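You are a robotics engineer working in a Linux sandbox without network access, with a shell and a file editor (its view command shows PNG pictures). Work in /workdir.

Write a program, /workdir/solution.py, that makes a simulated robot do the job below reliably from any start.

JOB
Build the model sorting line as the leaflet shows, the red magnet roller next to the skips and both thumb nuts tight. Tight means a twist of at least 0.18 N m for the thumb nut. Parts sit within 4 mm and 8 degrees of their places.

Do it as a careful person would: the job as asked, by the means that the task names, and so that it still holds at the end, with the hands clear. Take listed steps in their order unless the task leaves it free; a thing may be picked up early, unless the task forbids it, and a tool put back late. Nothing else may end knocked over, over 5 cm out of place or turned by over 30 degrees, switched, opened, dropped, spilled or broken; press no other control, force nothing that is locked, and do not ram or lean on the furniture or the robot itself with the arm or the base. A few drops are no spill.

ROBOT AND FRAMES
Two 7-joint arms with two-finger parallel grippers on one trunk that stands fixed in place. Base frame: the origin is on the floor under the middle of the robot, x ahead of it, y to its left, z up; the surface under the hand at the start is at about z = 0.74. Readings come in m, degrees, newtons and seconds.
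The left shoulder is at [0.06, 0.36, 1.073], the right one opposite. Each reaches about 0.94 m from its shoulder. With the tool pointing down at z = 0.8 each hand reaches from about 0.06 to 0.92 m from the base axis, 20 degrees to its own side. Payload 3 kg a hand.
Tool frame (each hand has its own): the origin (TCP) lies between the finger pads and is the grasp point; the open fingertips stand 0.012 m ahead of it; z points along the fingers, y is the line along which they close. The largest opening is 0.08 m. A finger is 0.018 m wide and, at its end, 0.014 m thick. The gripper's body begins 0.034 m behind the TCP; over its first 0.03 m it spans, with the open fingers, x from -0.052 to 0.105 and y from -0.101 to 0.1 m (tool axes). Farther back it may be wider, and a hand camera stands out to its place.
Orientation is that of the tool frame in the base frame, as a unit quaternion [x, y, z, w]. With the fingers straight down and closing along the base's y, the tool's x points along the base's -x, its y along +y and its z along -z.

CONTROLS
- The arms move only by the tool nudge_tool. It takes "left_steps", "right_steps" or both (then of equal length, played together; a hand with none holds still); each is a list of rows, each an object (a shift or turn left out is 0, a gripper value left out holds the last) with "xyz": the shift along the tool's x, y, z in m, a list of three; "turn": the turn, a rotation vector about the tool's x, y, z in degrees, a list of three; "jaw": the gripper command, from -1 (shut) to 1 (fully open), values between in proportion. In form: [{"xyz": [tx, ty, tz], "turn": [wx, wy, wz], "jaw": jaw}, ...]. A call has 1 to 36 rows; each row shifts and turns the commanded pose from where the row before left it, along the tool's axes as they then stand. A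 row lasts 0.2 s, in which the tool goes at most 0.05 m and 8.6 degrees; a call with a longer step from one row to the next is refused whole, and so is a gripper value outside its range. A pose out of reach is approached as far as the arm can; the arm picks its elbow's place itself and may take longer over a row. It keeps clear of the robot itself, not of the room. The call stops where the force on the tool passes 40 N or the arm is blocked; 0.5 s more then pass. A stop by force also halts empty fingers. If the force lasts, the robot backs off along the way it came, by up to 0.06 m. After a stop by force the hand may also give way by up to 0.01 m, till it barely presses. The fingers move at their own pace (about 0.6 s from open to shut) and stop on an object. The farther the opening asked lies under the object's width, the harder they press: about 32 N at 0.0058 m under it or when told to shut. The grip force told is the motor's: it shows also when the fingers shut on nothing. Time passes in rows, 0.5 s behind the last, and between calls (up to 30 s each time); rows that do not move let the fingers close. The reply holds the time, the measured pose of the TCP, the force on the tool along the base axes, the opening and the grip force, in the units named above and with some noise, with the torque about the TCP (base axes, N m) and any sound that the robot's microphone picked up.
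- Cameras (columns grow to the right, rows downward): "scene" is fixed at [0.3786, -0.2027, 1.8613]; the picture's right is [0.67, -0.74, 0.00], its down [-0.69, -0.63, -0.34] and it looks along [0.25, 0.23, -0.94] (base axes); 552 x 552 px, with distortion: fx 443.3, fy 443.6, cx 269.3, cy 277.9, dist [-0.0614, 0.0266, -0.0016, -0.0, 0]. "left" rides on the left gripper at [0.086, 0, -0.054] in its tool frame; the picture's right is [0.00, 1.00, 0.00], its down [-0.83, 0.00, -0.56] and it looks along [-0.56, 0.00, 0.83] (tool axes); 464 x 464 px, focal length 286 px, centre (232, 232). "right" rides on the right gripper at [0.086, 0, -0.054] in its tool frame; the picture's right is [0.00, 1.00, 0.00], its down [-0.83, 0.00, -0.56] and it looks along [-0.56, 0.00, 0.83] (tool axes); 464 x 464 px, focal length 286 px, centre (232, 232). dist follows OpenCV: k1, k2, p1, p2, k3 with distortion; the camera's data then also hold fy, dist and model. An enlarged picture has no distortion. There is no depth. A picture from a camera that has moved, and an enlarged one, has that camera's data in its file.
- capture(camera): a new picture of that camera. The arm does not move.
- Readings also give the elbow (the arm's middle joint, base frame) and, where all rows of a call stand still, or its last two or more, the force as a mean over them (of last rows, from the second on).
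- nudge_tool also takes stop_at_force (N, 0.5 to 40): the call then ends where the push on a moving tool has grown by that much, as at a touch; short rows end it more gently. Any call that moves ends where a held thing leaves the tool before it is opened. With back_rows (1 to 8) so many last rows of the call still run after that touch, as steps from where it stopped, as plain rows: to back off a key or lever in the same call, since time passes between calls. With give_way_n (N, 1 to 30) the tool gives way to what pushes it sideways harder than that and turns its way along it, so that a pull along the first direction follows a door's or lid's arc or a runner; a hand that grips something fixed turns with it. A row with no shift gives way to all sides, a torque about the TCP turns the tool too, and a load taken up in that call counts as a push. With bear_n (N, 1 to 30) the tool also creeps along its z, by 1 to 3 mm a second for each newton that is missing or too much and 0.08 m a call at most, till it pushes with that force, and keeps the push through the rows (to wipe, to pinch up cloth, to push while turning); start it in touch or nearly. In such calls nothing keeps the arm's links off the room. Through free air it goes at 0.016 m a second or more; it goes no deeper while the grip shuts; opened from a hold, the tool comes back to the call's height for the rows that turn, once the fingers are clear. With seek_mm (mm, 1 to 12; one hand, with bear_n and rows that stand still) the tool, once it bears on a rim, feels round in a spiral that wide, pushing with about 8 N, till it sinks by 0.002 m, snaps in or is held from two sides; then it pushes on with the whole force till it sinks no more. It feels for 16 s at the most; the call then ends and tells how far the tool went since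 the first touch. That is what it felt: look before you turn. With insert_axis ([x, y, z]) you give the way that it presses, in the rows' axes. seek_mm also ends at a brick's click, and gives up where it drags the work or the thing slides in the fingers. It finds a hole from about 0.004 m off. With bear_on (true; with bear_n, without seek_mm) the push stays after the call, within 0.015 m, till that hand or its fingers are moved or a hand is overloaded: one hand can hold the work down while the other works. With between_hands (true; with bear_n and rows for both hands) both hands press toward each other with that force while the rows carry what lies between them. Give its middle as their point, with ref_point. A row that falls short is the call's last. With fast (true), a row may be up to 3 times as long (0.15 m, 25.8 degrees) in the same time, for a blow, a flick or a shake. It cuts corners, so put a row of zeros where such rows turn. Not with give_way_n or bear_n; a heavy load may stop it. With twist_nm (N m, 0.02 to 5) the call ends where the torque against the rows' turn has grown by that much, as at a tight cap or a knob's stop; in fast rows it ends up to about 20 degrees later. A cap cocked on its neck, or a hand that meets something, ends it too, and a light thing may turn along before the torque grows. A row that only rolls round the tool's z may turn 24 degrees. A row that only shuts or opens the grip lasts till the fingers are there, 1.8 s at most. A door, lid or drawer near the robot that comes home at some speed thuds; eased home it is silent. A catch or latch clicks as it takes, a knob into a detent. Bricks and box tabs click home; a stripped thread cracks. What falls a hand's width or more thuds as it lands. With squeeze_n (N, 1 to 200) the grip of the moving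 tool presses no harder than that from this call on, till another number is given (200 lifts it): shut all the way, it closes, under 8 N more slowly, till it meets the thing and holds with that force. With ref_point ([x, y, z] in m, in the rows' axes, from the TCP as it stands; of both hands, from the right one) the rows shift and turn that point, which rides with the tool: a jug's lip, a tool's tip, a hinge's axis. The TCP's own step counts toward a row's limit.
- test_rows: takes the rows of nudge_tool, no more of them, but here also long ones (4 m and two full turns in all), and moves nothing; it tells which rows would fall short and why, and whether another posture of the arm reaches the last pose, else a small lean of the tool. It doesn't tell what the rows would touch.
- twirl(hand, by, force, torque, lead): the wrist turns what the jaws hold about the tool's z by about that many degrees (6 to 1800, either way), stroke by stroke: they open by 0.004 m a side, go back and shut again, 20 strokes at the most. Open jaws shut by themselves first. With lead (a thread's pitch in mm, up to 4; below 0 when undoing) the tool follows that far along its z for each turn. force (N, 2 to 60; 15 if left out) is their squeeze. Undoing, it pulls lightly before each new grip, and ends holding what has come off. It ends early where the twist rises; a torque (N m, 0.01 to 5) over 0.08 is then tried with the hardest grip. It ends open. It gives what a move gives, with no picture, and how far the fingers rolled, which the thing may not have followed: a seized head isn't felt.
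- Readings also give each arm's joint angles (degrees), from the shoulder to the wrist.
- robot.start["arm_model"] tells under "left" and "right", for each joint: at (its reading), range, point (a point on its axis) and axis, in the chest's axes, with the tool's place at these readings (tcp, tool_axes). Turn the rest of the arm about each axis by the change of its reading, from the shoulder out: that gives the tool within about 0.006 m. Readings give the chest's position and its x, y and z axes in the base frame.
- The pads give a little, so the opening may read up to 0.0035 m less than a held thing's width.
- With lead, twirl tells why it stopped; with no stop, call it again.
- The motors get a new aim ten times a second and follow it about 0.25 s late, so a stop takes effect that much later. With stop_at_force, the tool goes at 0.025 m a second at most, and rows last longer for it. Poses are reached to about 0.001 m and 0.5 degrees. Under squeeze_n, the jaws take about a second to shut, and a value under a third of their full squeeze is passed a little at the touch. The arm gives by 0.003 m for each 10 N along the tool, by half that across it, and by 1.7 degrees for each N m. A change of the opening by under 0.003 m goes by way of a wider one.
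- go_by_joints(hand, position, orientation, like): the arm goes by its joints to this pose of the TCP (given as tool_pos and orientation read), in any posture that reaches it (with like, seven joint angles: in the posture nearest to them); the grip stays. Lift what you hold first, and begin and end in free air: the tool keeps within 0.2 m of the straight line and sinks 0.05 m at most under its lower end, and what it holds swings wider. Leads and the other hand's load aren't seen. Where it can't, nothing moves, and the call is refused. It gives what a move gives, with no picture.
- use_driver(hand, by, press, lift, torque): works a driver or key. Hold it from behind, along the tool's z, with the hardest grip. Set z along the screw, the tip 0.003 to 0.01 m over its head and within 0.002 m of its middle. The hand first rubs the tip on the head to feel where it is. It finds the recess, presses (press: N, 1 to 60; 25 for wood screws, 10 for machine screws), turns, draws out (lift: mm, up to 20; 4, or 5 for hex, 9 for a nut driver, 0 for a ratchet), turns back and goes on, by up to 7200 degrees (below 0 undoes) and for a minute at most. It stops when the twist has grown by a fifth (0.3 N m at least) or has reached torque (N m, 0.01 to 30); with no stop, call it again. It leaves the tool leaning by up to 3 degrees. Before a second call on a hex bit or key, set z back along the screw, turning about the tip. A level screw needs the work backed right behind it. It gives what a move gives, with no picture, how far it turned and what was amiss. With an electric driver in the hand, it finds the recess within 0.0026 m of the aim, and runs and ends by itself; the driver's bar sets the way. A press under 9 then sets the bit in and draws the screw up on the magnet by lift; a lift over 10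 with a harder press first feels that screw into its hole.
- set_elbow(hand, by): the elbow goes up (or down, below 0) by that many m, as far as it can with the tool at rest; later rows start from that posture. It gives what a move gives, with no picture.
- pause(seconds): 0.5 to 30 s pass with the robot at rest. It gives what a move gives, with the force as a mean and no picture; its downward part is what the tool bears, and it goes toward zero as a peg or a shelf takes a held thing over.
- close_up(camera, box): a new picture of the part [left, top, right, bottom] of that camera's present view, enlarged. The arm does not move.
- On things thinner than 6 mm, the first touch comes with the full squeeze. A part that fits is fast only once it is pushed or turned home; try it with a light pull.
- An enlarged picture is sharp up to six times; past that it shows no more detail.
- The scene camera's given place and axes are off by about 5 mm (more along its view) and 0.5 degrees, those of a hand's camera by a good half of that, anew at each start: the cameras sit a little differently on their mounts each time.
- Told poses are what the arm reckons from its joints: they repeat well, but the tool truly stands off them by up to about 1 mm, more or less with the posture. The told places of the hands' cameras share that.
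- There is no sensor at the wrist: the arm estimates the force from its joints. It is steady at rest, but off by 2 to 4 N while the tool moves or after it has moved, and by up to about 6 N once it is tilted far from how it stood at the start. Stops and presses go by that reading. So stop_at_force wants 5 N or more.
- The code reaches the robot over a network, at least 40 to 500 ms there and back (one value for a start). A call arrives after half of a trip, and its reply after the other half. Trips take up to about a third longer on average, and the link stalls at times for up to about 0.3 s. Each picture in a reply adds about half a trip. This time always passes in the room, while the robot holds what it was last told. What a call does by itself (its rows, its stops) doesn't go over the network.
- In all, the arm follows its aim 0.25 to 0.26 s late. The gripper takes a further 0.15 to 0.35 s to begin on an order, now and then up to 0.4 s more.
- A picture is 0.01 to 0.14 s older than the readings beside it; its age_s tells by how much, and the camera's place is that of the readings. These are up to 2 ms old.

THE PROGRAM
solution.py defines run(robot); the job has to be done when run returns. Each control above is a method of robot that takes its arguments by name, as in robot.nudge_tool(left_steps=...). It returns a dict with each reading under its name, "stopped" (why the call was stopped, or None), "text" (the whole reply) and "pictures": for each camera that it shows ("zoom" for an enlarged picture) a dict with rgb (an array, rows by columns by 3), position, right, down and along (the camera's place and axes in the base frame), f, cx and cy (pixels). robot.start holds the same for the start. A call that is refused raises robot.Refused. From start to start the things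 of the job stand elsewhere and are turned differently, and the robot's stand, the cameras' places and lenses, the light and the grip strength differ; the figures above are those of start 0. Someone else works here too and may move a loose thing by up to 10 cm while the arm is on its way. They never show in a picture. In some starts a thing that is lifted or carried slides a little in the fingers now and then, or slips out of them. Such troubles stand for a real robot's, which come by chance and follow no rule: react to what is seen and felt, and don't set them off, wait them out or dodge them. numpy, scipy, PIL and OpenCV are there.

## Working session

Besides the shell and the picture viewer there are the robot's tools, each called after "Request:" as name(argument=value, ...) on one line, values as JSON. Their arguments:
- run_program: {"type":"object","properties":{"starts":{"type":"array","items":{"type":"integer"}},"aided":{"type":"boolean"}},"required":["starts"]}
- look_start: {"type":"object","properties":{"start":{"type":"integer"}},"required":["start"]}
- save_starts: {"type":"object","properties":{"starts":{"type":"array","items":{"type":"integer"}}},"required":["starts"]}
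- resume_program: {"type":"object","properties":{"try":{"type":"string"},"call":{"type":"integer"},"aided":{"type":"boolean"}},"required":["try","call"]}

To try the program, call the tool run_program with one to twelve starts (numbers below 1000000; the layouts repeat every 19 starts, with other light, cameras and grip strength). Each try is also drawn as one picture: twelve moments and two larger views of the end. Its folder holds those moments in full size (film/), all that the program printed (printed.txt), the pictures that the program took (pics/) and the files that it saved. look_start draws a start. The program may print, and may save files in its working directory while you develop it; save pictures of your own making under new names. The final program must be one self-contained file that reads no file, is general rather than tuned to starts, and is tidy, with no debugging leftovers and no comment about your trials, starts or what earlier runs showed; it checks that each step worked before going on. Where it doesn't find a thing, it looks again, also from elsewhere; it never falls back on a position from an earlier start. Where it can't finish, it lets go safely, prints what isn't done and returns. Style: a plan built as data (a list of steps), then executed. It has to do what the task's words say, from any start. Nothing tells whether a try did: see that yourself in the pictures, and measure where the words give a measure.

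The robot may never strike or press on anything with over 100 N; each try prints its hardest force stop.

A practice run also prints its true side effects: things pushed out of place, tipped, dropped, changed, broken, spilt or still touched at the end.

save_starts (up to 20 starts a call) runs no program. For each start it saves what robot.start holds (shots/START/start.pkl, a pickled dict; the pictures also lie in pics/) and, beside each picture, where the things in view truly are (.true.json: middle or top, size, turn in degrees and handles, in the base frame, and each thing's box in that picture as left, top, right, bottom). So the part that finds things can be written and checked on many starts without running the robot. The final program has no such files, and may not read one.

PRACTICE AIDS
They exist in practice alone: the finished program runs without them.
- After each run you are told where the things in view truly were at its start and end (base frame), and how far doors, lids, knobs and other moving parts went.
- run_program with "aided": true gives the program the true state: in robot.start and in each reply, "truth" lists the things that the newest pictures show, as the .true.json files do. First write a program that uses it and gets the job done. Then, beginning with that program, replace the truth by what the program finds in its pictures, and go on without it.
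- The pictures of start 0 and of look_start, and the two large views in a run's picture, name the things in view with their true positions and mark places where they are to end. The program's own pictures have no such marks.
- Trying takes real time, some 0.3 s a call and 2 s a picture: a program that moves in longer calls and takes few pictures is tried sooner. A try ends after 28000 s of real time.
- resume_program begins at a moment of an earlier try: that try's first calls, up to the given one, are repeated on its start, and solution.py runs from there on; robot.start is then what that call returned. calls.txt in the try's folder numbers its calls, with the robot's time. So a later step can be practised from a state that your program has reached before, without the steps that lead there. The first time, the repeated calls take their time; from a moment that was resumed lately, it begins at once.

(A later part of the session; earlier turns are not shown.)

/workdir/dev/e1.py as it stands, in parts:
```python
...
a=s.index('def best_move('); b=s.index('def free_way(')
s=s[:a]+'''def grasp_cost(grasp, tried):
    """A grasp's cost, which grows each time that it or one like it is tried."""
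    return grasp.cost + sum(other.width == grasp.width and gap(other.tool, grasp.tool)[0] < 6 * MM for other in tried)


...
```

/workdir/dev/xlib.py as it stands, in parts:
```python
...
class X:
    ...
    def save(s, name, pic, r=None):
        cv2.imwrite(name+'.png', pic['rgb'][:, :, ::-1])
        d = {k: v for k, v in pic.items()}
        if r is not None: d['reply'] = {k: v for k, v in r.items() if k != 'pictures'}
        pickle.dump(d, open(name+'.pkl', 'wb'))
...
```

```bash
cd /workdir; cp solution.py work/final_037.py; ls runs/037_start212 runs/037_start212/film; grep -n -i twirl runs/037_start212/calls.txt | head -12; tail -22 runs/037_start212/calls.txt | cut -c1-260; for s in 212 214 216 219 223 226 228 229 232 236 240 244; do echo "$s: $(grep -c -i 'not done\|Stopped' runs/037_start$s/printed.txt 2>/dev/null)"; done
```

```text
runs/037_start212:
calls.txt
film
film.png
pics
printed.txt
solution.py

runs/037_start212/film:
00_0s.png
01_37s.png
02_79s.png
03_116s.png
04_169s.png
05_245s.png
06_344s.png
07_481s.png
08_662s.png
09_822s.png
10_1029s.png
11_1162s.png
392:392 821.5 s twirl
393:393 887.2 s twirl
394:394 926.1 s twirl
395:395 939.1 s twirl
410:410 1029.4 s twirl
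411:411 1096.6 s twirl
412:412 1135.4 s twirl
413:413 1148.5 s twirl
398 944.3 s nudge_tool
399 944.8 s capture
400 945.7 s close_up
401 949.0 s nudge_tool
402 949.6 s capture
403 950.7 s capture
404 951.6 s close_up
405 954.2 s nudge_tool
406 955.6 s nudge_tool
407 957.8 s nudge_tool
408 959.5 s nudge_tool
409 961.5 s nudge_tool
410 1029.4 s twirl
411 1096.6 s twirl
412 1135.4 s twirl
413 1148.5 s twirl
414 1150.6 s nudge_tool
415 1152.4 s nudge_tool
416 1154.0 s nudge_tool
417 1154.4 s capture
418 1155.3 s close_up
419 1162.2 s nudge_tool
212: 0
214: 0
216: 0
219: 0
223: 0
226: 0
228: 0
229: 0
232: 0
236: 0
240: 0
244: 0
```

View /workdir/runs/037_start236/film.png

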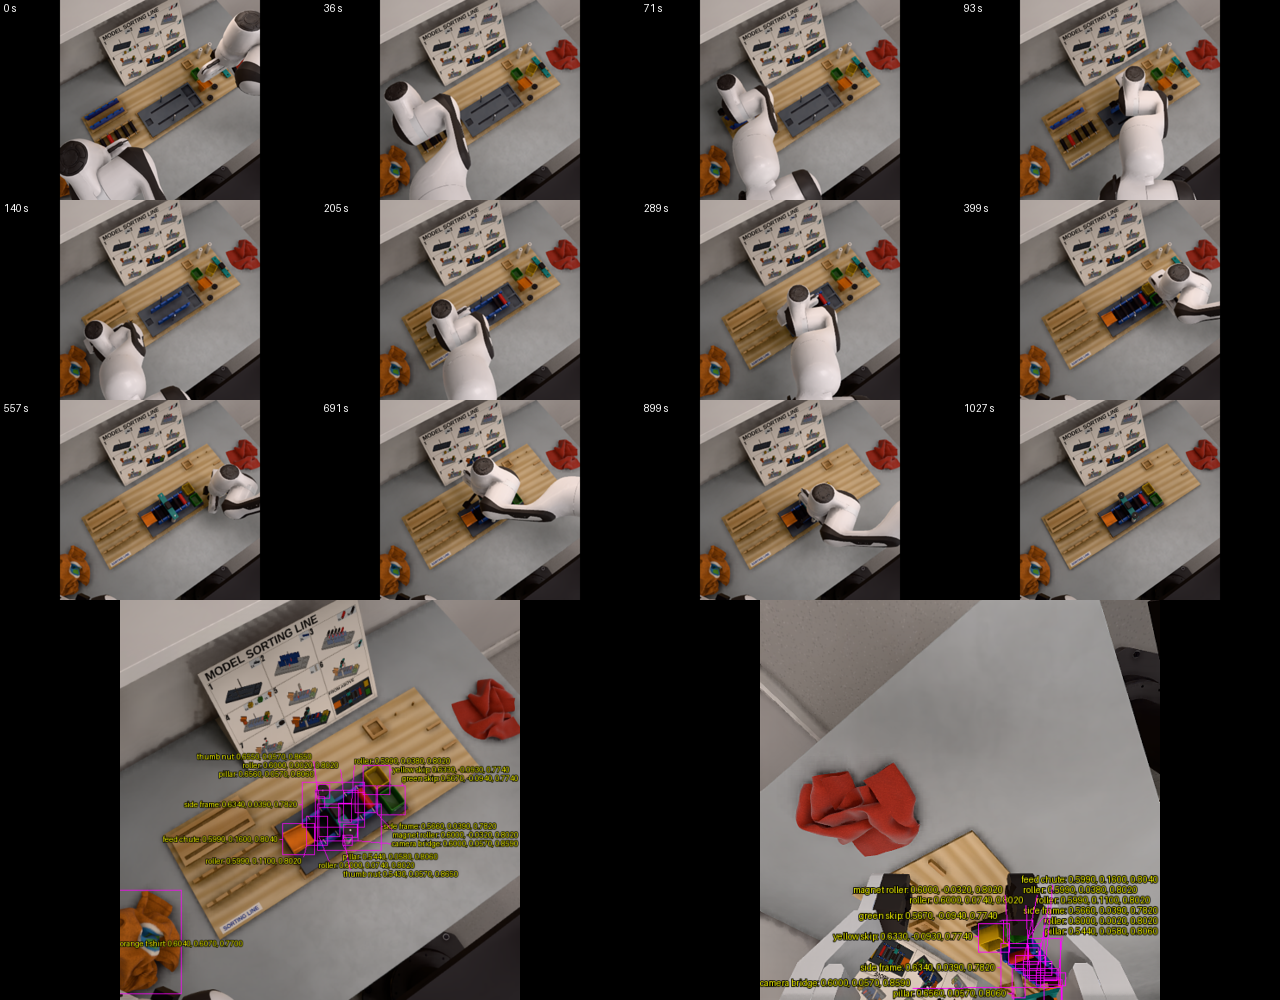

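```bash
cd /workdir; cat src/40_arm.py
```

```text
# ---------------------------------------------------------------------------
# One arm, with its gripper and camera
# ---------------------------------------------------------------------------

ACROSS = 0.22  # how far (m) a hand may reach over to the other side
FOLDED = 0.47  # the reach to spare (m) at which the elbow is bent as far as it goes
WOUND = 120  # the angle (degrees) from which on the shoulder, upper arm or forearm has rolled too near its stop

# How a part may have turned (degrees) and slid (mm along the tool's x and z) between the pads.
SLIDES = [(pitch, x, z) for pitch in (0, -7, 7, -16, 16, -28, 28) for x, z in ((0, 0), (0, 4), (-4, 1), (4, 1), (0, 9))]


class Setback(Exception):
    """Something did not go as planned; the step may be tried again."""


class Held(NamedTuple):
    kind: Kind
    grasp: Grasp


def jaw(opening):
    return min(1.0, 2 * opening / WIDEST - 1)


def way_out(tool):
    """The poses by which the open hand leaves a part: back along its fingers, then up."""
    back = tool @ shift(z=-22)
    return [back, lifted(back, 48)]


class Arm:
    def __init__(self, robot, name):
        self.robot, self.name = robot, name
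        self.side = 1 if name == "left" else -1
        self.mount, self.offset, self.gain = NOMINAL_MOUNT, np.zeros(3), np.ones(3)
        self.held, self.lost, self.cramped, self.easy_joints = None, None, False, None
        self.read(robot.start)
        model = robot.start["arm_model"][name]
        joints, tool_z = np.array(model["point"]), self.tool[:3, 2]
        self.shoulder = np.array(robot.start["chest position"]) + joints[0] @ np.array(robot.start["chest axes"])
        self.stretch = np.linalg.norm(joints[3] - joints[0]) + np.linalg.norm(joints[4] - joints[3])
        self.tool_length = (model["tcp"] - joints[4]) @ tool_z
        self.wrist_offset = np.linalg.norm(np.cross(model["tcp"] - joints[4], tool_z))
        self.roll_sign = np.sign(model["axis"][6] @ tool_z)
        self.roll_middle, self.roll_span = np.mean(model["range"][6]), np.ptp(model["range"][6]) / 2

    def read(self, reply):
        def reading(name):
            return reply[f"{self.name}_{name}"]

        self.tool = pose(reading("tool_pos") + self.offset, Rotation.from_quat(reading("orientation")).as_matrix())
        self.opening, self.joints = reading("opening"), [float(angle) for angle in reading("joint angles")]
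        self.cramped = self.cramped or max(map(abs, self.joints[0:5:2])) > WOUND
        self.force, self.torque = np.array(reading("wrist_force")), np.array(reading("torque"))

    def call(self, control, **arguments):
        try:
            reply = getattr(self.robot, control)(**arguments)
        except self.robot.Refused as refusal:
            raise Setback(f"{control} was refused: {refusal}") from refusal
        self.read(reply)
        return reply

    def load(self, tool=None):
        """The held part as a placed shape, with the tool at a pose or where it is."""
        tool = self.tool if tool is None else tool
        return [(self.held.kind.shape, tool @ inverse(self.held.grasp.tool))] if self.held else []

    def bulk(self, tool=None, opening=None):
        """The gripper and what it holds, as placed shapes."""
        tool = self.tool if tool is None else tool
        return gripper(tool, opening or self.opening) + self.load(tool)

    def loss(self, how):
        """Notes where the held part was last, and returns the setback of having lost it."""
        (_, place), = self.load()
        self.held, self.lost = None, (self.held.kind, place)
        return Setback(f"the {self.lost[0].name} {how}")

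    # -- reach ----------------------------------------------------------------

    def posture(self, tool):
        """Reach to spare (m), the wrist's roll and the wrist's bearing from the shoulder (degrees) at a pose."""
        to_shoulder = self.shoulder - moved(tool, -Z * self.tool_length)
        x, y, z = to_shoulder @ tool[:3, :3]
        spare = self.stretch - np.hypot(np.hypot(x, y) - self.wrist_offset, z)
        roll = self.roll_middle + wrapped(-self.roll_sign * np.degrees(np.arctan2(y, x)) - self.roll_middle)
        return spare, roll, np.degrees(np.arctan2(-to_shoulder[1], -to_shoulder[0]))

    def strain(self, tool):
        """0 for an easy pose, more for an awkward one, infinite for one out of reach."""
        spare, roll, _ = self.posture(tool)
        to_stop = self.roll_span - abs(roll - self.roll_middle)
        if not 3 * MM < spare < FOLDED or to_stop < 10 or tool[1, 3] * self.side < -ACROSS:
            return np.inf
        return 1.5 * ramp(spare, 18 * MM, 0) + ramp(to_stop, 35, 10) + abs(roll) / 900

    def sweep(self, start, goal):
        """Poses from start to goal along a straight line, turning the way that the wrist can."""
        swings = [aligning(-Z, tool[:3, 2]) for tool in (start, goal)]
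        levelled = [inverse(swing) @ tool @ DOWN for swing, tool in zip(swings, (start, goal))]
        yaws = [np.degrees(np.arctan2(tool[1, 0], tool[0, 0])) for tool in levelled]
        _, roll, bearing = np.subtract(self.posture(goal), (0, self.joints[6], self.posture(start)[2]))
        rough = bearing - self.roll_sign * roll
        yaw = rough + wrapped(yaws[1] - yaws[0] - rough)
        swings = [to_twist(swing) for swing in swings]
        offset = goal[:3, 3] - start[:3, 3]
        turning = abs(yaw) + angle_between(start[:3, 2], goal[:3, 2])
        count = 1 + int(max(np.linalg.norm(offset) / 0.029, turning / 8.3))
        return [pose(start[:3, 3] + offset * part) @ from_twist(swings[0] + (swings[1] - swings[0]) * part)
                @ turn(Z, yaws[0] + yaw * part) @ DOWN for part in np.arange(1, count + 1) / count]

    # -- motion ---------------------------------------------------------------

    def nudge(self, rows, **limits):
        """Runs the rows, and says why they were stopped, if they were."""
        for first in range(0, len(rows), 36):
            reply = self.call("nudge_tool", **{f"{self.name}_steps": rows[first:first + 36]}, **limits)
            if self.held and self.opening < max(self.held.grasp.width - 6 * MM, self.held.grasp.width / 3):
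                raise self.loss("slipped out of the fingers")
            if reply["stopped"]:
                return reply["stopped"]
        return None

    def glide(self, poses, step=30, opening=None, **limits):
        """Goes through the poses in rows of at most step mm, and says why it was stopped, if it was."""
        rows, here = [], self.tool
        for goal in poses:
            distance, angle = gap(here, goal)
            count = 1 + int(max(distance / (step * MM), angle / min(8.4, step)))
            start, twist = here, to_twist(inverse(here) @ goal)
            for part in np.arange(1, count + 1) / count:
                there = start @ from_twist(twist * part)
                row, here = to_twist(inverse(here) @ there), there
                rows.append({"xyz": row[:3].tolist(), "turn": np.degrees(row[3:]).tolist()})
        if opening is not None:
            rows[0]["jaw"] = jaw(opening)
        return self.nudge([*rows, {}], **limits)

    def move(self, poses, within=2.0, step=30, opening=None):
        """Goes through free air, and corrects the last pose until it is met within so many mm."""
        for _ in range(3):
            stopped = self.glide(poses, step, opening)
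            if stopped:
                raise Setback(f"the {self.name} arm was stopped: {stopped}")
            poses, opening = poses[-1:], None
            distance, angle = gap(self.tool, poses[0])
            if distance < within * MM and angle < within:
                return
        if distance > max(within, 5) * MM or angle > 4:
            self.cramped = True
            raise Setback(f"the {self.name} arm does not reach its pose")

    def unwind(self, goal):
        """Rises to the height of a goal, and goes there by the joints, into an easy posture."""
        risen = pose(Z * max(0.0, goal[2, 3] - self.tool[2, 3])) @ self.tool
        self.glide([risen, pose(X * min(0.0, goal[0, 3] + 0.1 - risen[0, 3])) @ risen])
        self.cramped = False
        self.call("go_by_joints", hand=self.name, position=(goal[:3, 3] - self.offset).tolist(),
                  orientation=Rotation.from_matrix(goal[:3, :3]).as_quat().tolist(),
                  like=self.easy_joints or self.joints)

    def set_jaws(self, opening, **limits):
        self.nudge([{"jaw": jaw(opening)}, {}], **limits)

    def grip(self, tool, opening, width):
        """Comes down to a pose from above it, and shuts the fingers on something so wide."""
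        back, high = way_out(tool)
        self.move([high, back], within=3, opening=opening)
        self.move([tool @ shift(z=-17)], within=1.2)
        if self.glide([tool], step=4, stop_at_force=9):
            self.glide([back, high])
            raise Setback("the fingers met something on their way down")
        self.set_jaws(0, give_way_n=12)
        if not -4.5 * MM < self.opening - width < 2.5 * MM or self.opening < MM:
            self.let_go(opening)
            raise Setback("the fingers did not close on the part")

    def let_go(self, opening):
        """Opens the fingers and draws them clear."""
        self.held = None
        self.set_jaws(opening)
        back, high = way_out(self.tool)
        self.glide([back], step=8)
        self.move([high], within=5)

    def press(self, force, **search):
        """Bears straight down with a force."""
        return self.nudge([{}] * 6, bear_n=force, insert_axis=(-self.tool[2, :3]).tolist(), **search)

    def screw(self, travel, pitch, torque):
        """Turns a nut down by at most travel (mm) with the hardest grip; says whether the twist rose to the torque."""
        angle = 360 * travel / pitch
        while angle > 30:
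            reply = self.call("twirl", hand=self.name, by=min(angle, 1800), lead=pitch, torque=torque, force=60)
            if reply["stopped"]:
                return "torque asked" in reply["stopped"]
            angle -= max(reply["fingers rolled"], 90)
        return False

    # -- camera ---------------------------------------------------------------

    def look(self, balance=False):
        """The whole view, evened out in brightness. To balance is to find the camera's colour cast from it."""
        picture = self.robot.capture(camera=self.name)["pictures"][self.name]
        if balance:
            rough = View(picture, self, 1).wood_gain()
            self.gain = rough * View(picture, self, rough).wood_gain()
        brightness = View(picture, self, self.gain).wood_gain().mean()
        return View(picture, self, self.gain * np.clip(brightness, 0.8, 1.3))

    def close_up(self, view, points):
        """An enlarged picture of the part of the view round the points, exposed like the view."""
        pixels = np.clip(view.project(points)[0], 0, view.size)
        half = int(np.clip(np.ptp(pixels, axis=0).max() * 0.55 + 8, 39, view.size.min() / 2))
        if half > 0.36 * view.size.min():
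            return view
        middle = (pixels.min(axis=0) + pixels.max(axis=0)) / 2
        left, top = (int(value) - half for value in np.clip(middle, half, view.size - half))
        box_px = [left, top, left + 2 * half, top + 2 * half]
        picture = self.robot.close_up(camera=self.name, box=box_px)["pictures"]["zoom"]
        exposure = view.smooth[top:top + 2 * half, left:left + 2 * half].mean() / (picture["rgb"] * self.gain).mean()
        return View(picture, self, self.gain * exposure)

    def calibrate(self, view, base):
        """Finds how the camera sits, from the open pads and the level base; returns the base's fit."""
        halves = [BASE.corners[BASE.corners[:, 1] * side > 0] for side in SIDES]
        base_views = [view] + [self.close_up(view, moved(base, half)) for half in halves]
        pad_views = [self.close_up(view, moved(self.tool, pad.corners)) for pad in OPEN_PADS.solids]
        for pad_view in pad_views:
            pad_view.fingers = [(Shape([SHANK]), place) for _, place in pad_view.fingers]
        fit = fit_shape(BASE, base, base_views, firmness(10, 3), reaches=(6, 4, 2, 1, 0.5, 0.5))
        seen = inverse(view.camera) @ fit.place
        for reaches in ((8, 6, 4, 2, 1), (3, 2, 1, 0.5), (1, 0.5)):
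            self.mount = inverse(self.tool) @ turned_about(view.camera, aligning((view.camera @ seen)[:3, 2], Z))
            pads = fit_shape(OPEN_PADS, self.tool, pad_views, firmness(4, (0.01, 0.01, 0.4)), reaches=reaches)
            self.mount = inverse(pads.place) @ view.camera
        return fit._replace(place=view.camera @ seen, support=min(fit.support, pads.support + 0.2))

    def measure_held(self, view, others):
        """Finds how the part now sits between the pads."""
        kind, grasp = self.held
        (shape, place), = self.load()
        views = [self.close_up(view, moved(place, shape.corners))]
        firm = firmness((5, 0.5, 5), (1.5, 10, 1.5), grasp.tool)
        best = None
        for pitch, x, z in SLIDES:
            slid = self.tool @ shift(x, 0, z) @ turn(Y, pitch) @ inverse(grasp.tool)
            fit = fit_shape(shape, slid, views, firm, others, (4, 2.5, 1.5, 1, 0.5))
            if best is None or fit.evidence > best.evidence + 8 * MM:
                best = fit
            if best.support > 0.95 or (best.support > 0.75 and pitch):
                break
        if best.support < 0.5:
            raise Setback(f"the {kind.name} is not seen in the fingers")
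        self.held = Held(kind, grasp._replace(tool=inverse(best.place) @ self.tool))


def viewpoint(point, distance, pitch, yaw):
    """The tool pose whose camera faces a point; at a pitch of 0 the fingers hang straight down."""
    attitude = turn(Z, yaw) @ turn(Y, pitch) @ DOWN
    return pose(point) @ attitude @ pose(-moved(NOMINAL_MOUNT, Z * distance))
```

```bash
cd /workdir; ls runs/037_start212/pics | tail -6; python3 - <<'E'
from PIL import Image, ImageDraw
import glob
S=[212,214,216,219,223,226,228,229,232,236,240,244]
out=Image.new('RGB',(4*360,3*330))
for i,s in enumerate(S):
    f=sorted(glob.glob(f'runs/037_start{s}/film/*.png'))[-1]
    im=Image.open(f).convert('RGB'); w,h=im.size
    im=im.crop((int(w*.2),int(h*.25),int(w*.85),int(h*.85))).resize((360,330),Image.LANCZOS)
    ImageDraw.Draw(im).text((4,4),str(s),fill=(255,255,0))
    out.paste(im,(i%4*360,i//4*330))
out.save('work/a.png')
E
```

```text
457_zoom.json
457_zoom.png
472_right.json
472_right.png
474_zoom.json
474_zoom.png
```

View /workdir/work/a.png

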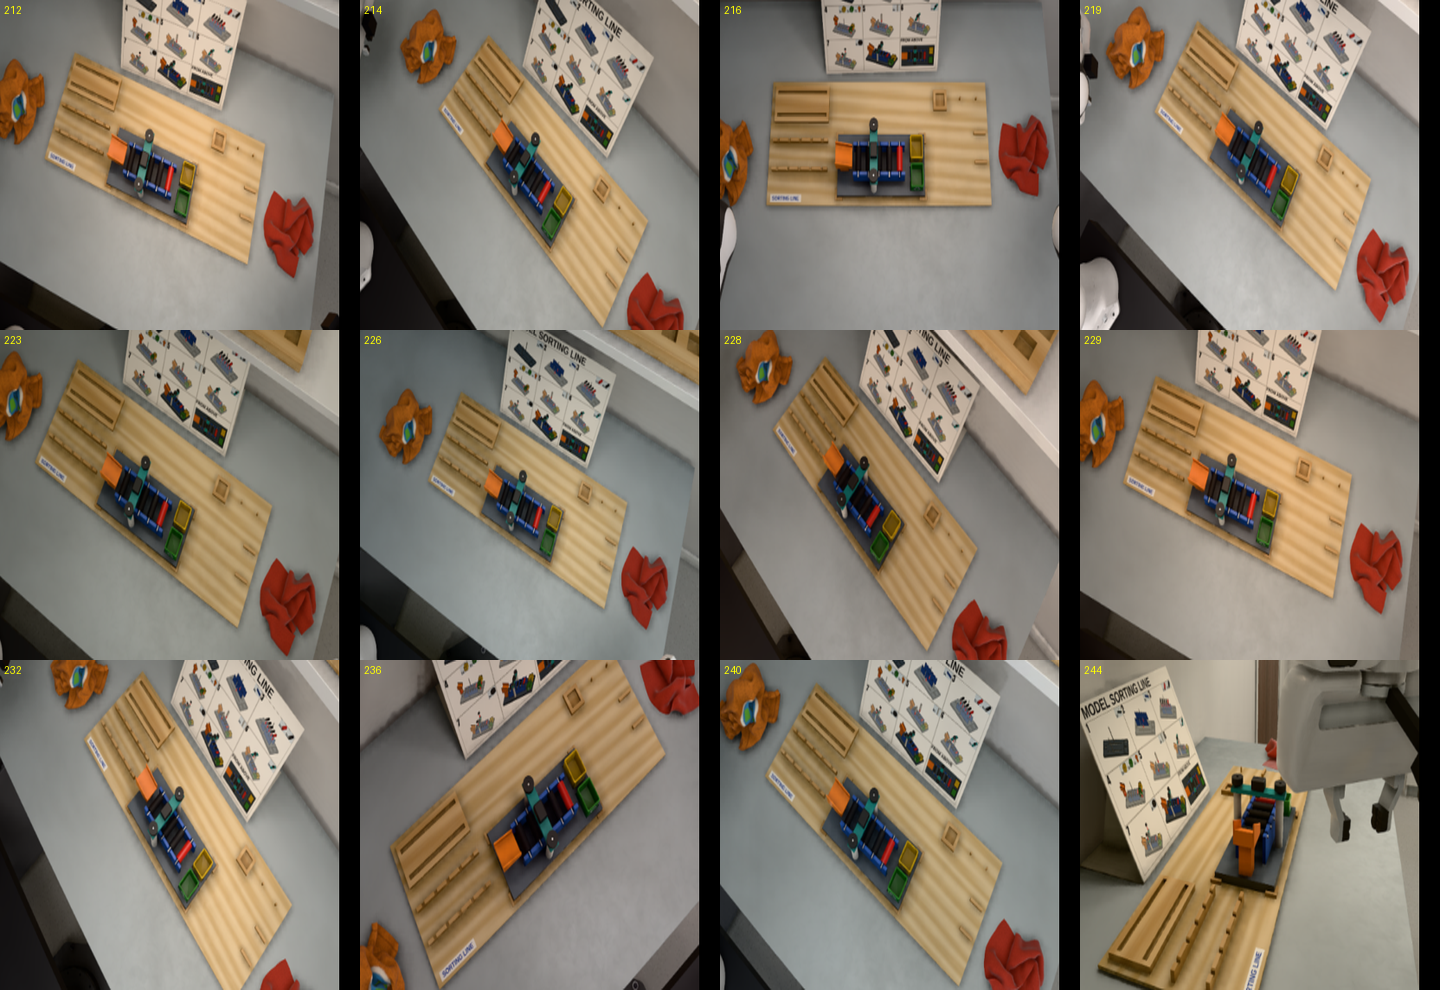

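```bash
cd /workdir; cat dev/drop.py; echo ------; cat dev/hooks.py
```

```text
DEV['cap'] = 900
@wrap(Job, 'aim')
def _(old, s, arm, step):
    if 'rng' not in DEV: DEV['rng'] = np.random.default_rng(int(abs(s.bench.first_base[:3, 3].sum()) * 1e7)); DEV['dropped'] = set()
    key = (step.kind.name, step.where)
    odds = {FRAME: 0.25, ROLLER: 0.1, MAGNET_ROLLER: 0.2, YELLOW_SKIP: 0.3, GREEN_SKIP: 0.3, CHUTE: 0.55, PILLAR: 0.4, BRIDGE: 0.45, NUT: 0.25}[step.kind]
    if key not in DEV['dropped']:
        DEV['dropped'].add(key); DEV['drop'] = DEV['rng'].random() < odds
    try: return old(s, arm, step)
    finally: DEV['drop'] = False
@wrap(Arm, 'nudge')
def _(old, s, rows, **limits):
    if DEV.get('drop') and s.held and len(rows) > 8:
        DEV['drop'] = False; k = max(3, int(len(rows) * DEV['rng'].uniform(0.12, 0.75))); rows = [dict(r) for r in rows[:min(k, 35)]]
        rows[-3]['jaw'] = jaw(s.held.grasp.width + 0.012)
        s.call('nudge_tool', **{f'{s.name}_steps': rows}); log('FORCED DROP', s.held.kind.name, 'over', moved(inverse(DEV['job'].bench.base), s.tool[:3, 3]) * 1e3)
        s.call('nudge_tool', **{f'{s.name}_steps': [{'jaw': -1}, {}]})
        if s.opening < max(s.held.grasp.width - 6 * MM, s.held.grasp.width / 3): raise s.loss('slipped out of the fingers')
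        raise Setback('drop failed')
    return old(s, rows, **limits)
for _n in ('put_down', 'hand_over', 'make_room', 'drag'):
    @wrap(Job, _n)
    def _(old, s, *a, _n=_n, **k):
        t0 = time.process_time(); log('>>', _n, k); r = old(s, *a, **k); log('<<', _n, bool(r), f'{time.process_time() - t0:.1f}s'); return r

@wrap(Job, 'lower')
def _(old, s, arm, step, stance):
    key = ('low', step.kind.name, step.where)
    if key not in DEV['dropped'] and (DEV['dropped'].add(key) or DEV['rng'].random() < 0.03):
        h = step.depth + DEV['rng'].uniform(-4, 12)
        arm.move([lifted(stance.tool, step.depth + 12)], step=10); arm.glide([lifted(stance.tool, h)], step=3, stop_at_force=8)
        arm.call('nudge_tool', **{f'{arm.name}_steps': [{'jaw': jaw(stance.opening)}, {}]}); log('FORCED DROP at seat', step.kind.name, round(h - step.depth, 1))
        e = arm.loss('slipped out of the fingers'); arm.glide(way_out(arm.tool)); raise e
    return old(s, arm, step, stance)

@wrap(Job, 'work')
def _(old, s):
    s.todo = s.todo[:15]
    while s.todo:
        try: old(s)
        except Impasse as e:
            st = s.todo[0]; log('IMPASSE', st.kind.name, e); print('IMPASSE', st.kind.name, e); s.finish()
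            gone = {FRAME: (ROLLER, MAGNET_ROLLER), PILLAR: (BRIDGE, NUT), BRIDGE: (NUT,)}.get(st.kind, ())
            s.todo, s.setbacks, s.tried = [x for x in s.todo[1:] if x.kind not in gone], [], []
------

# ======== development hooks (not part of the final program) ========
import pickle, time, traceback, os
np.set_printoptions(precision=2, suppress=True, linewidth=200)
DEV = dict(n=0, t0=time.time(), truth=None, save=True)
def tw(T):
    t = to_twist(T); return np.r_[t[:3] * 1e3, np.degrees(t[3:])].round(2)
def log(*a):
    with open('log.txt', 'a') as f: print(f'[{DEV["n"]}]', *a, file=f)
def wrap(obj, name):
    def deco(f):
        old = getattr(obj, name)
        setattr(obj, name, lambda *a, **k: f(old, *a, **k))
    return deco
@wrap(View, '__init__')
def _(old, s, picture, arm, gain):
    old(s, picture, arm, gain); s.rgb = np.asarray(picture['rgb']); s.pic = picture; s.opening = arm.opening; s.gain = gain
def overlay(view, items, others=()):
    im = view.rgb[:, :, ::-1].copy()
    for shape, place in items:
        e = Edges(shape, place, view, [o for o in others if o[1] is not place])
        if not len(e.points): continue
        e.search(place, 0.7 * MM); m = e.misses(place)
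        for (u, v), t, mm, ps in zip(view.project(moved(place, e.points))[0], e.trust, m, e.pixel_size):
            c = (0, 255, 0) if t > 0.3 and abs(mm) < ps + 0.25 * MM else ((0, 0, 255) if t <= 0.3 else (255, 0, 255))
            cv2.circle(im, (int(round(u * 4)), int(round(v * 4))), 4, c, -1, shift=2)
    return im[::-1, ::-1].copy()
def snap(tag, view, items, others=()):
    os.makedirs('dbg', exist_ok=True); DEV['k'] = DEV.get('k', 0) + 1
    name = f'dbg/{DEV["k"]:03d}_{DEV["n"]}_{tag}'
    cv2.imwrite(name + '.jpg', overlay(view, items, others), [cv2.IMWRITE_JPEG_QUALITY, 88])
    return name
def dump(name, view, **extra):
    pickle.dump(dict(pic={k: view.pic[k] for k in ('rgb', 'f', 'cx', 'cy')}, tool=view.tool, opening=view.opening, gain=view.gain, mount=view.arm.mount, **extra), open(name + '.pkl', 'wb'))
def state(bench):
    return dict(base=bench.base, leaflet=[p for _, p in bench.leaflet], built=[(p.kind.name, p.seat) for p in bench.built], loose=[(t.kind.name, t.place, t.doubted) for t in bench.loose])
class Counting:
    def __init__(s, robot): s._r = robot; s.start = robot.start; s.Refused = robot.Refused
    def __getattr__(s, name):
        f = getattr(s._r, name)
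        def g(**k):
            DEV['n'] += 1
            if DEV['n'] > DEV.get('cap', 750): raise KeyboardInterrupt('cap')
            r = f(**k); DEV['reply'] = r; DEV['time'] = r.get('time_s', DEV.get('time'))
            if r.get('truth'): DEV['truth'] = r['truth']
            txt = r.get('text', '')
            stops = [l for l in txt.splitlines() if l.startswith('stops so far')]
            new_stop = stops and stops != DEV.get('stops'); DEV['stops'] = stops or DEV.get('stops')
            if new_stop: log('  FORCE STOP', [fr.name + ':' + str(fr.lineno) for fr in traceback.extract_stack()[-14:-1] if fr.name not in ('_', '<lambda>')], r.get('left_wrist_force'), r.get('right_wrist_force'))
            if name in ('twirl',) or new_stop or 'sound' in txt.lower() or 'heard' in txt.lower():
                log('  reply', name, {a: b for a, b in k.items() if 'steps' not in a}, '|', r.get('stopped'), '|', ' '.join(l for l in txt.splitlines() if not l.startswith(('left_', 'right_', 'chest', 'time_s')))[:400])
            return r
        return g
LAST = {}
_fit = fit_shape
def fit_shape(shape, place, views, firm, others=(), *a, **k):
    f = _fit(shape, place, views, firm, others, *a, **k); LAST.update(fit=f, views=views, shape=shape, others=others, start=place); return f
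@wrap(Arm, 'calibrate')
def _(old, s, view, base):
    b = old(s, view, base); log(s.name, 'mount', tw(inverse(NOMINAL_MOUNT) @ s.mount), 'base', tw(b.place), round(b.support, 2)); snap('calib', view, [(BASE, b.place)]); return b
@wrap(Bench, 'scan')
def _(old, s, arm):
    before = {id(t): t.doubted for t in s.loose}; st = state(s); t0 = time.process_time(); n0 = DEV['n']
    v = old(s, arm)
    ch = [('+' if id(t) not in before else '?') + f'{t.kind.name} {moved(inverse(s.base), t.middle) * 1e3} tilt {angle_between(t.place[:3, 2], Z):.0f}' for t in s.loose if before.get(id(t)) != t.doubted]
    if ch or DEV['n'] - n0 > 1:
        log('scan', arm.name, f'{time.process_time() - t0:.1f}s {DEV["n"] - n0} pics', '; '.join(ch))
        dump(snap('scan', v, [(t.kind.shape, t.place) for t in s.loose], s.in_sight()), v, state=st)
    return v
@wrap(Bench, 'make_out')
def _(old, s, view, guesses):
    before = list(s.loose); n0 = DEV['n']; st = state(s); others = s.in_sight(); old(s, view, guesses)
    new = [t for t in s.loose if t not in before]
    if DEV['n'] > n0:
        v = LAST['views'][0]
        dump(snap('found' if new else 'reject', v, [(t.kind.shape, t.place) for t in new] or [(LAST['shape'], LAST['fit'].place)], others), v, state=st, guesses=[(k.name, p) for k, p in guesses])
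@wrap(Bench, 'examine')
def _(old, s, arm, thing):
    p = thing.place; LAST.clear()
    DEV['examining'] = True
    try: return old(s, arm, thing)
    finally: DEV['examining'] = False
@wrap(Arm, 'measure_held')
def _(old, s, view, others):
    g = s.held.grasp.tool; kind = s.held.kind
    try: old(s, view, others)
    finally:
        v = LAST['views'][0]; (shape, place), = s.load()
        f = _fit(shape, place, [v], firmness(.001, .001), others, (0.5,))
        log('held', kind.name, 'change(tool)', tw(inverse(s.held.grasp.tool) @ g), 'support', round(f.support, 2), 'opening', s.opening)
        dump(snap('held', v, [(shape, place)], others), v, grasp=g, kind=kind.name, state=state(DEV['job'].bench))
@wrap(Bench, 'refit_base')
def _(old, s, views, others=()):
    b = s.base
    try: return old(s, views, others)
    finally:
        log('base', tw(inverse(s.first_base) @ LAST['fit'].place), 'support', round(LAST['fit'].support, 2))
        for v in {id(v): v for v in views}.values(): dump(snap('base', v, [(LAST['shape'], LAST['fit'].place)], LAST['others']), v, state=state(s), first=s.first_base, before=b, held=v.arm.held and (v.arm.held.kind.name, v.arm.held.grasp.tool))
@wrap(Bench, 'sight')
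def _(old, s, view, kind, starts, thing=None):
    f = old(s, view, kind, starts, thing); v = LAST['views'][0]; tag = 'examine' if DEV.get('examining') else 'sight'
    log(tag, kind.name, 'off', (moved(f.place, kind.shape.centre) - moved(starts[0], kind.shape.centre)) * 1e3, round(kind.off_seat(f.place, starts[0])[1], 1), 'support', round(f.support, 2))
    dump(snap(tag, v, [(kind.shape, f.place)], s.in_sight(thing)), v, state=state(s), starts=starts, place=starts[0], kind=kind.name)
    return f
@wrap(Arm, 'press')
def _(old, s, force, **k):
    t = s.tool; r = old(s, force, **k); log('  press', k, (s.tool[:3, 3] - t[:3, 3]) * 1e3, s.force, (r or '')[30:70]); return r
@wrap(Arm, 'glide')
def _(old, s, poses, step=30, opening=None, **limits):
    f0 = s.force; r = old(s, poses, step, opening, **limits)
    if limits or DEV.get('verbose'): log('  glide off', (s.tool[:3, 3] - poses[-1][:3, 3]) * 1e3, tw(s.tool @ inverse(poses[-1]))[3:], 'dF', s.force - f0, (r or '')[:17])
    return r
@wrap(Arm, 'move')
def _(old, s, poses, within=2.0, *a, **k):
    n0 = DEV['n']; old(s, poses, within, *a, **k)
    if within <= 1: log('  move', DEV['n'] - n0, 'calls off', (s.tool[:3, 3] - poses[-1][:3, 3]) * 1e3, tw(s.tool @ inverse(poses[-1]))[3:])
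@wrap(Job, '__init__')
def _(old, s, robot):
    DEV['job'] = s; old(s, Counting(robot))
@wrap(Job, 'take')
def _(old, s, move):
    arm, thing, grasp, cost = move
    log('TAKE', arm.name, thing.kind.name, moved(inverse(s.bench.base), thing.middle) * 1e3, 'grasp', grasp.tool[:3, 3] * 1e3, 'x', grasp.tool[:3, 0], 'z', grasp.tool[:3, 2], f'cost {cost:.1f} cpu {time.process_time():.0f} real {time.time() - DEV["t0"]:.0f} sim {DEV["time"]}')
    return old(s, move)
_sb = Setback.__init__
def _init(s, *a): log('SETBACK', *a); Exception.__init__(s, *a)
Setback.__init__ = _init
_run = run
def run(robot):
    try: (globals().get('dev_run') or _run)(robot)
    except (Exception, KeyboardInterrupt): log(traceback.format_exc()[-900:])
    log('END', 'todo', len(DEV['job'].todo) if 'job' in DEV else '', 'sim', DEV.get('time'), f'cpu {time.process_time():.0f} real {time.time() - DEV["t0"]:.0f}')
@wrap(Arm, 'set_jaws')
def _(old, s, opening, **limits):
    t = s.tool; old(s, opening, **limits)
    if limits: log('  shut moved', tw(inverse(t) @ s.tool), 'F', s.force, 'opening', s.opening)
@wrap(Bench, 'find_leaflet')
def _(old, s, view):
    r = old(s, view); log('leaflet y', round((inverse(s.base) @ s.leaflet[0][1])[1, 3] * 1e3)); dump(snap('leaflet', view, []), view, state=state(s)); return r
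@wrap(Arm, 'unwind')
def _(old, s, goal):
    log('UNWIND', s.name, s.joints, s.tool[:3, 3]); old(s, goal); log('  unwound', s.joints, s.tool[:3, 3] - goal[:3, 3], s.opening)
@wrap(Arm, 'read')
def _(old, s, reply):
    was = s.cramped; old(s, reply); m = DEV.setdefault('jmax', {}); m[s.name] = np.maximum(m.get(s.name, 0), np.abs(s.joints))
    if s.cramped and not was: log('  cramped', s.name, s.joints, s.tool[:3, 3], s.tool[:3, 2])
_run2 = run
def run(robot):
    _run2(robot); log('JMAX', DEV.get('jmax'))
```

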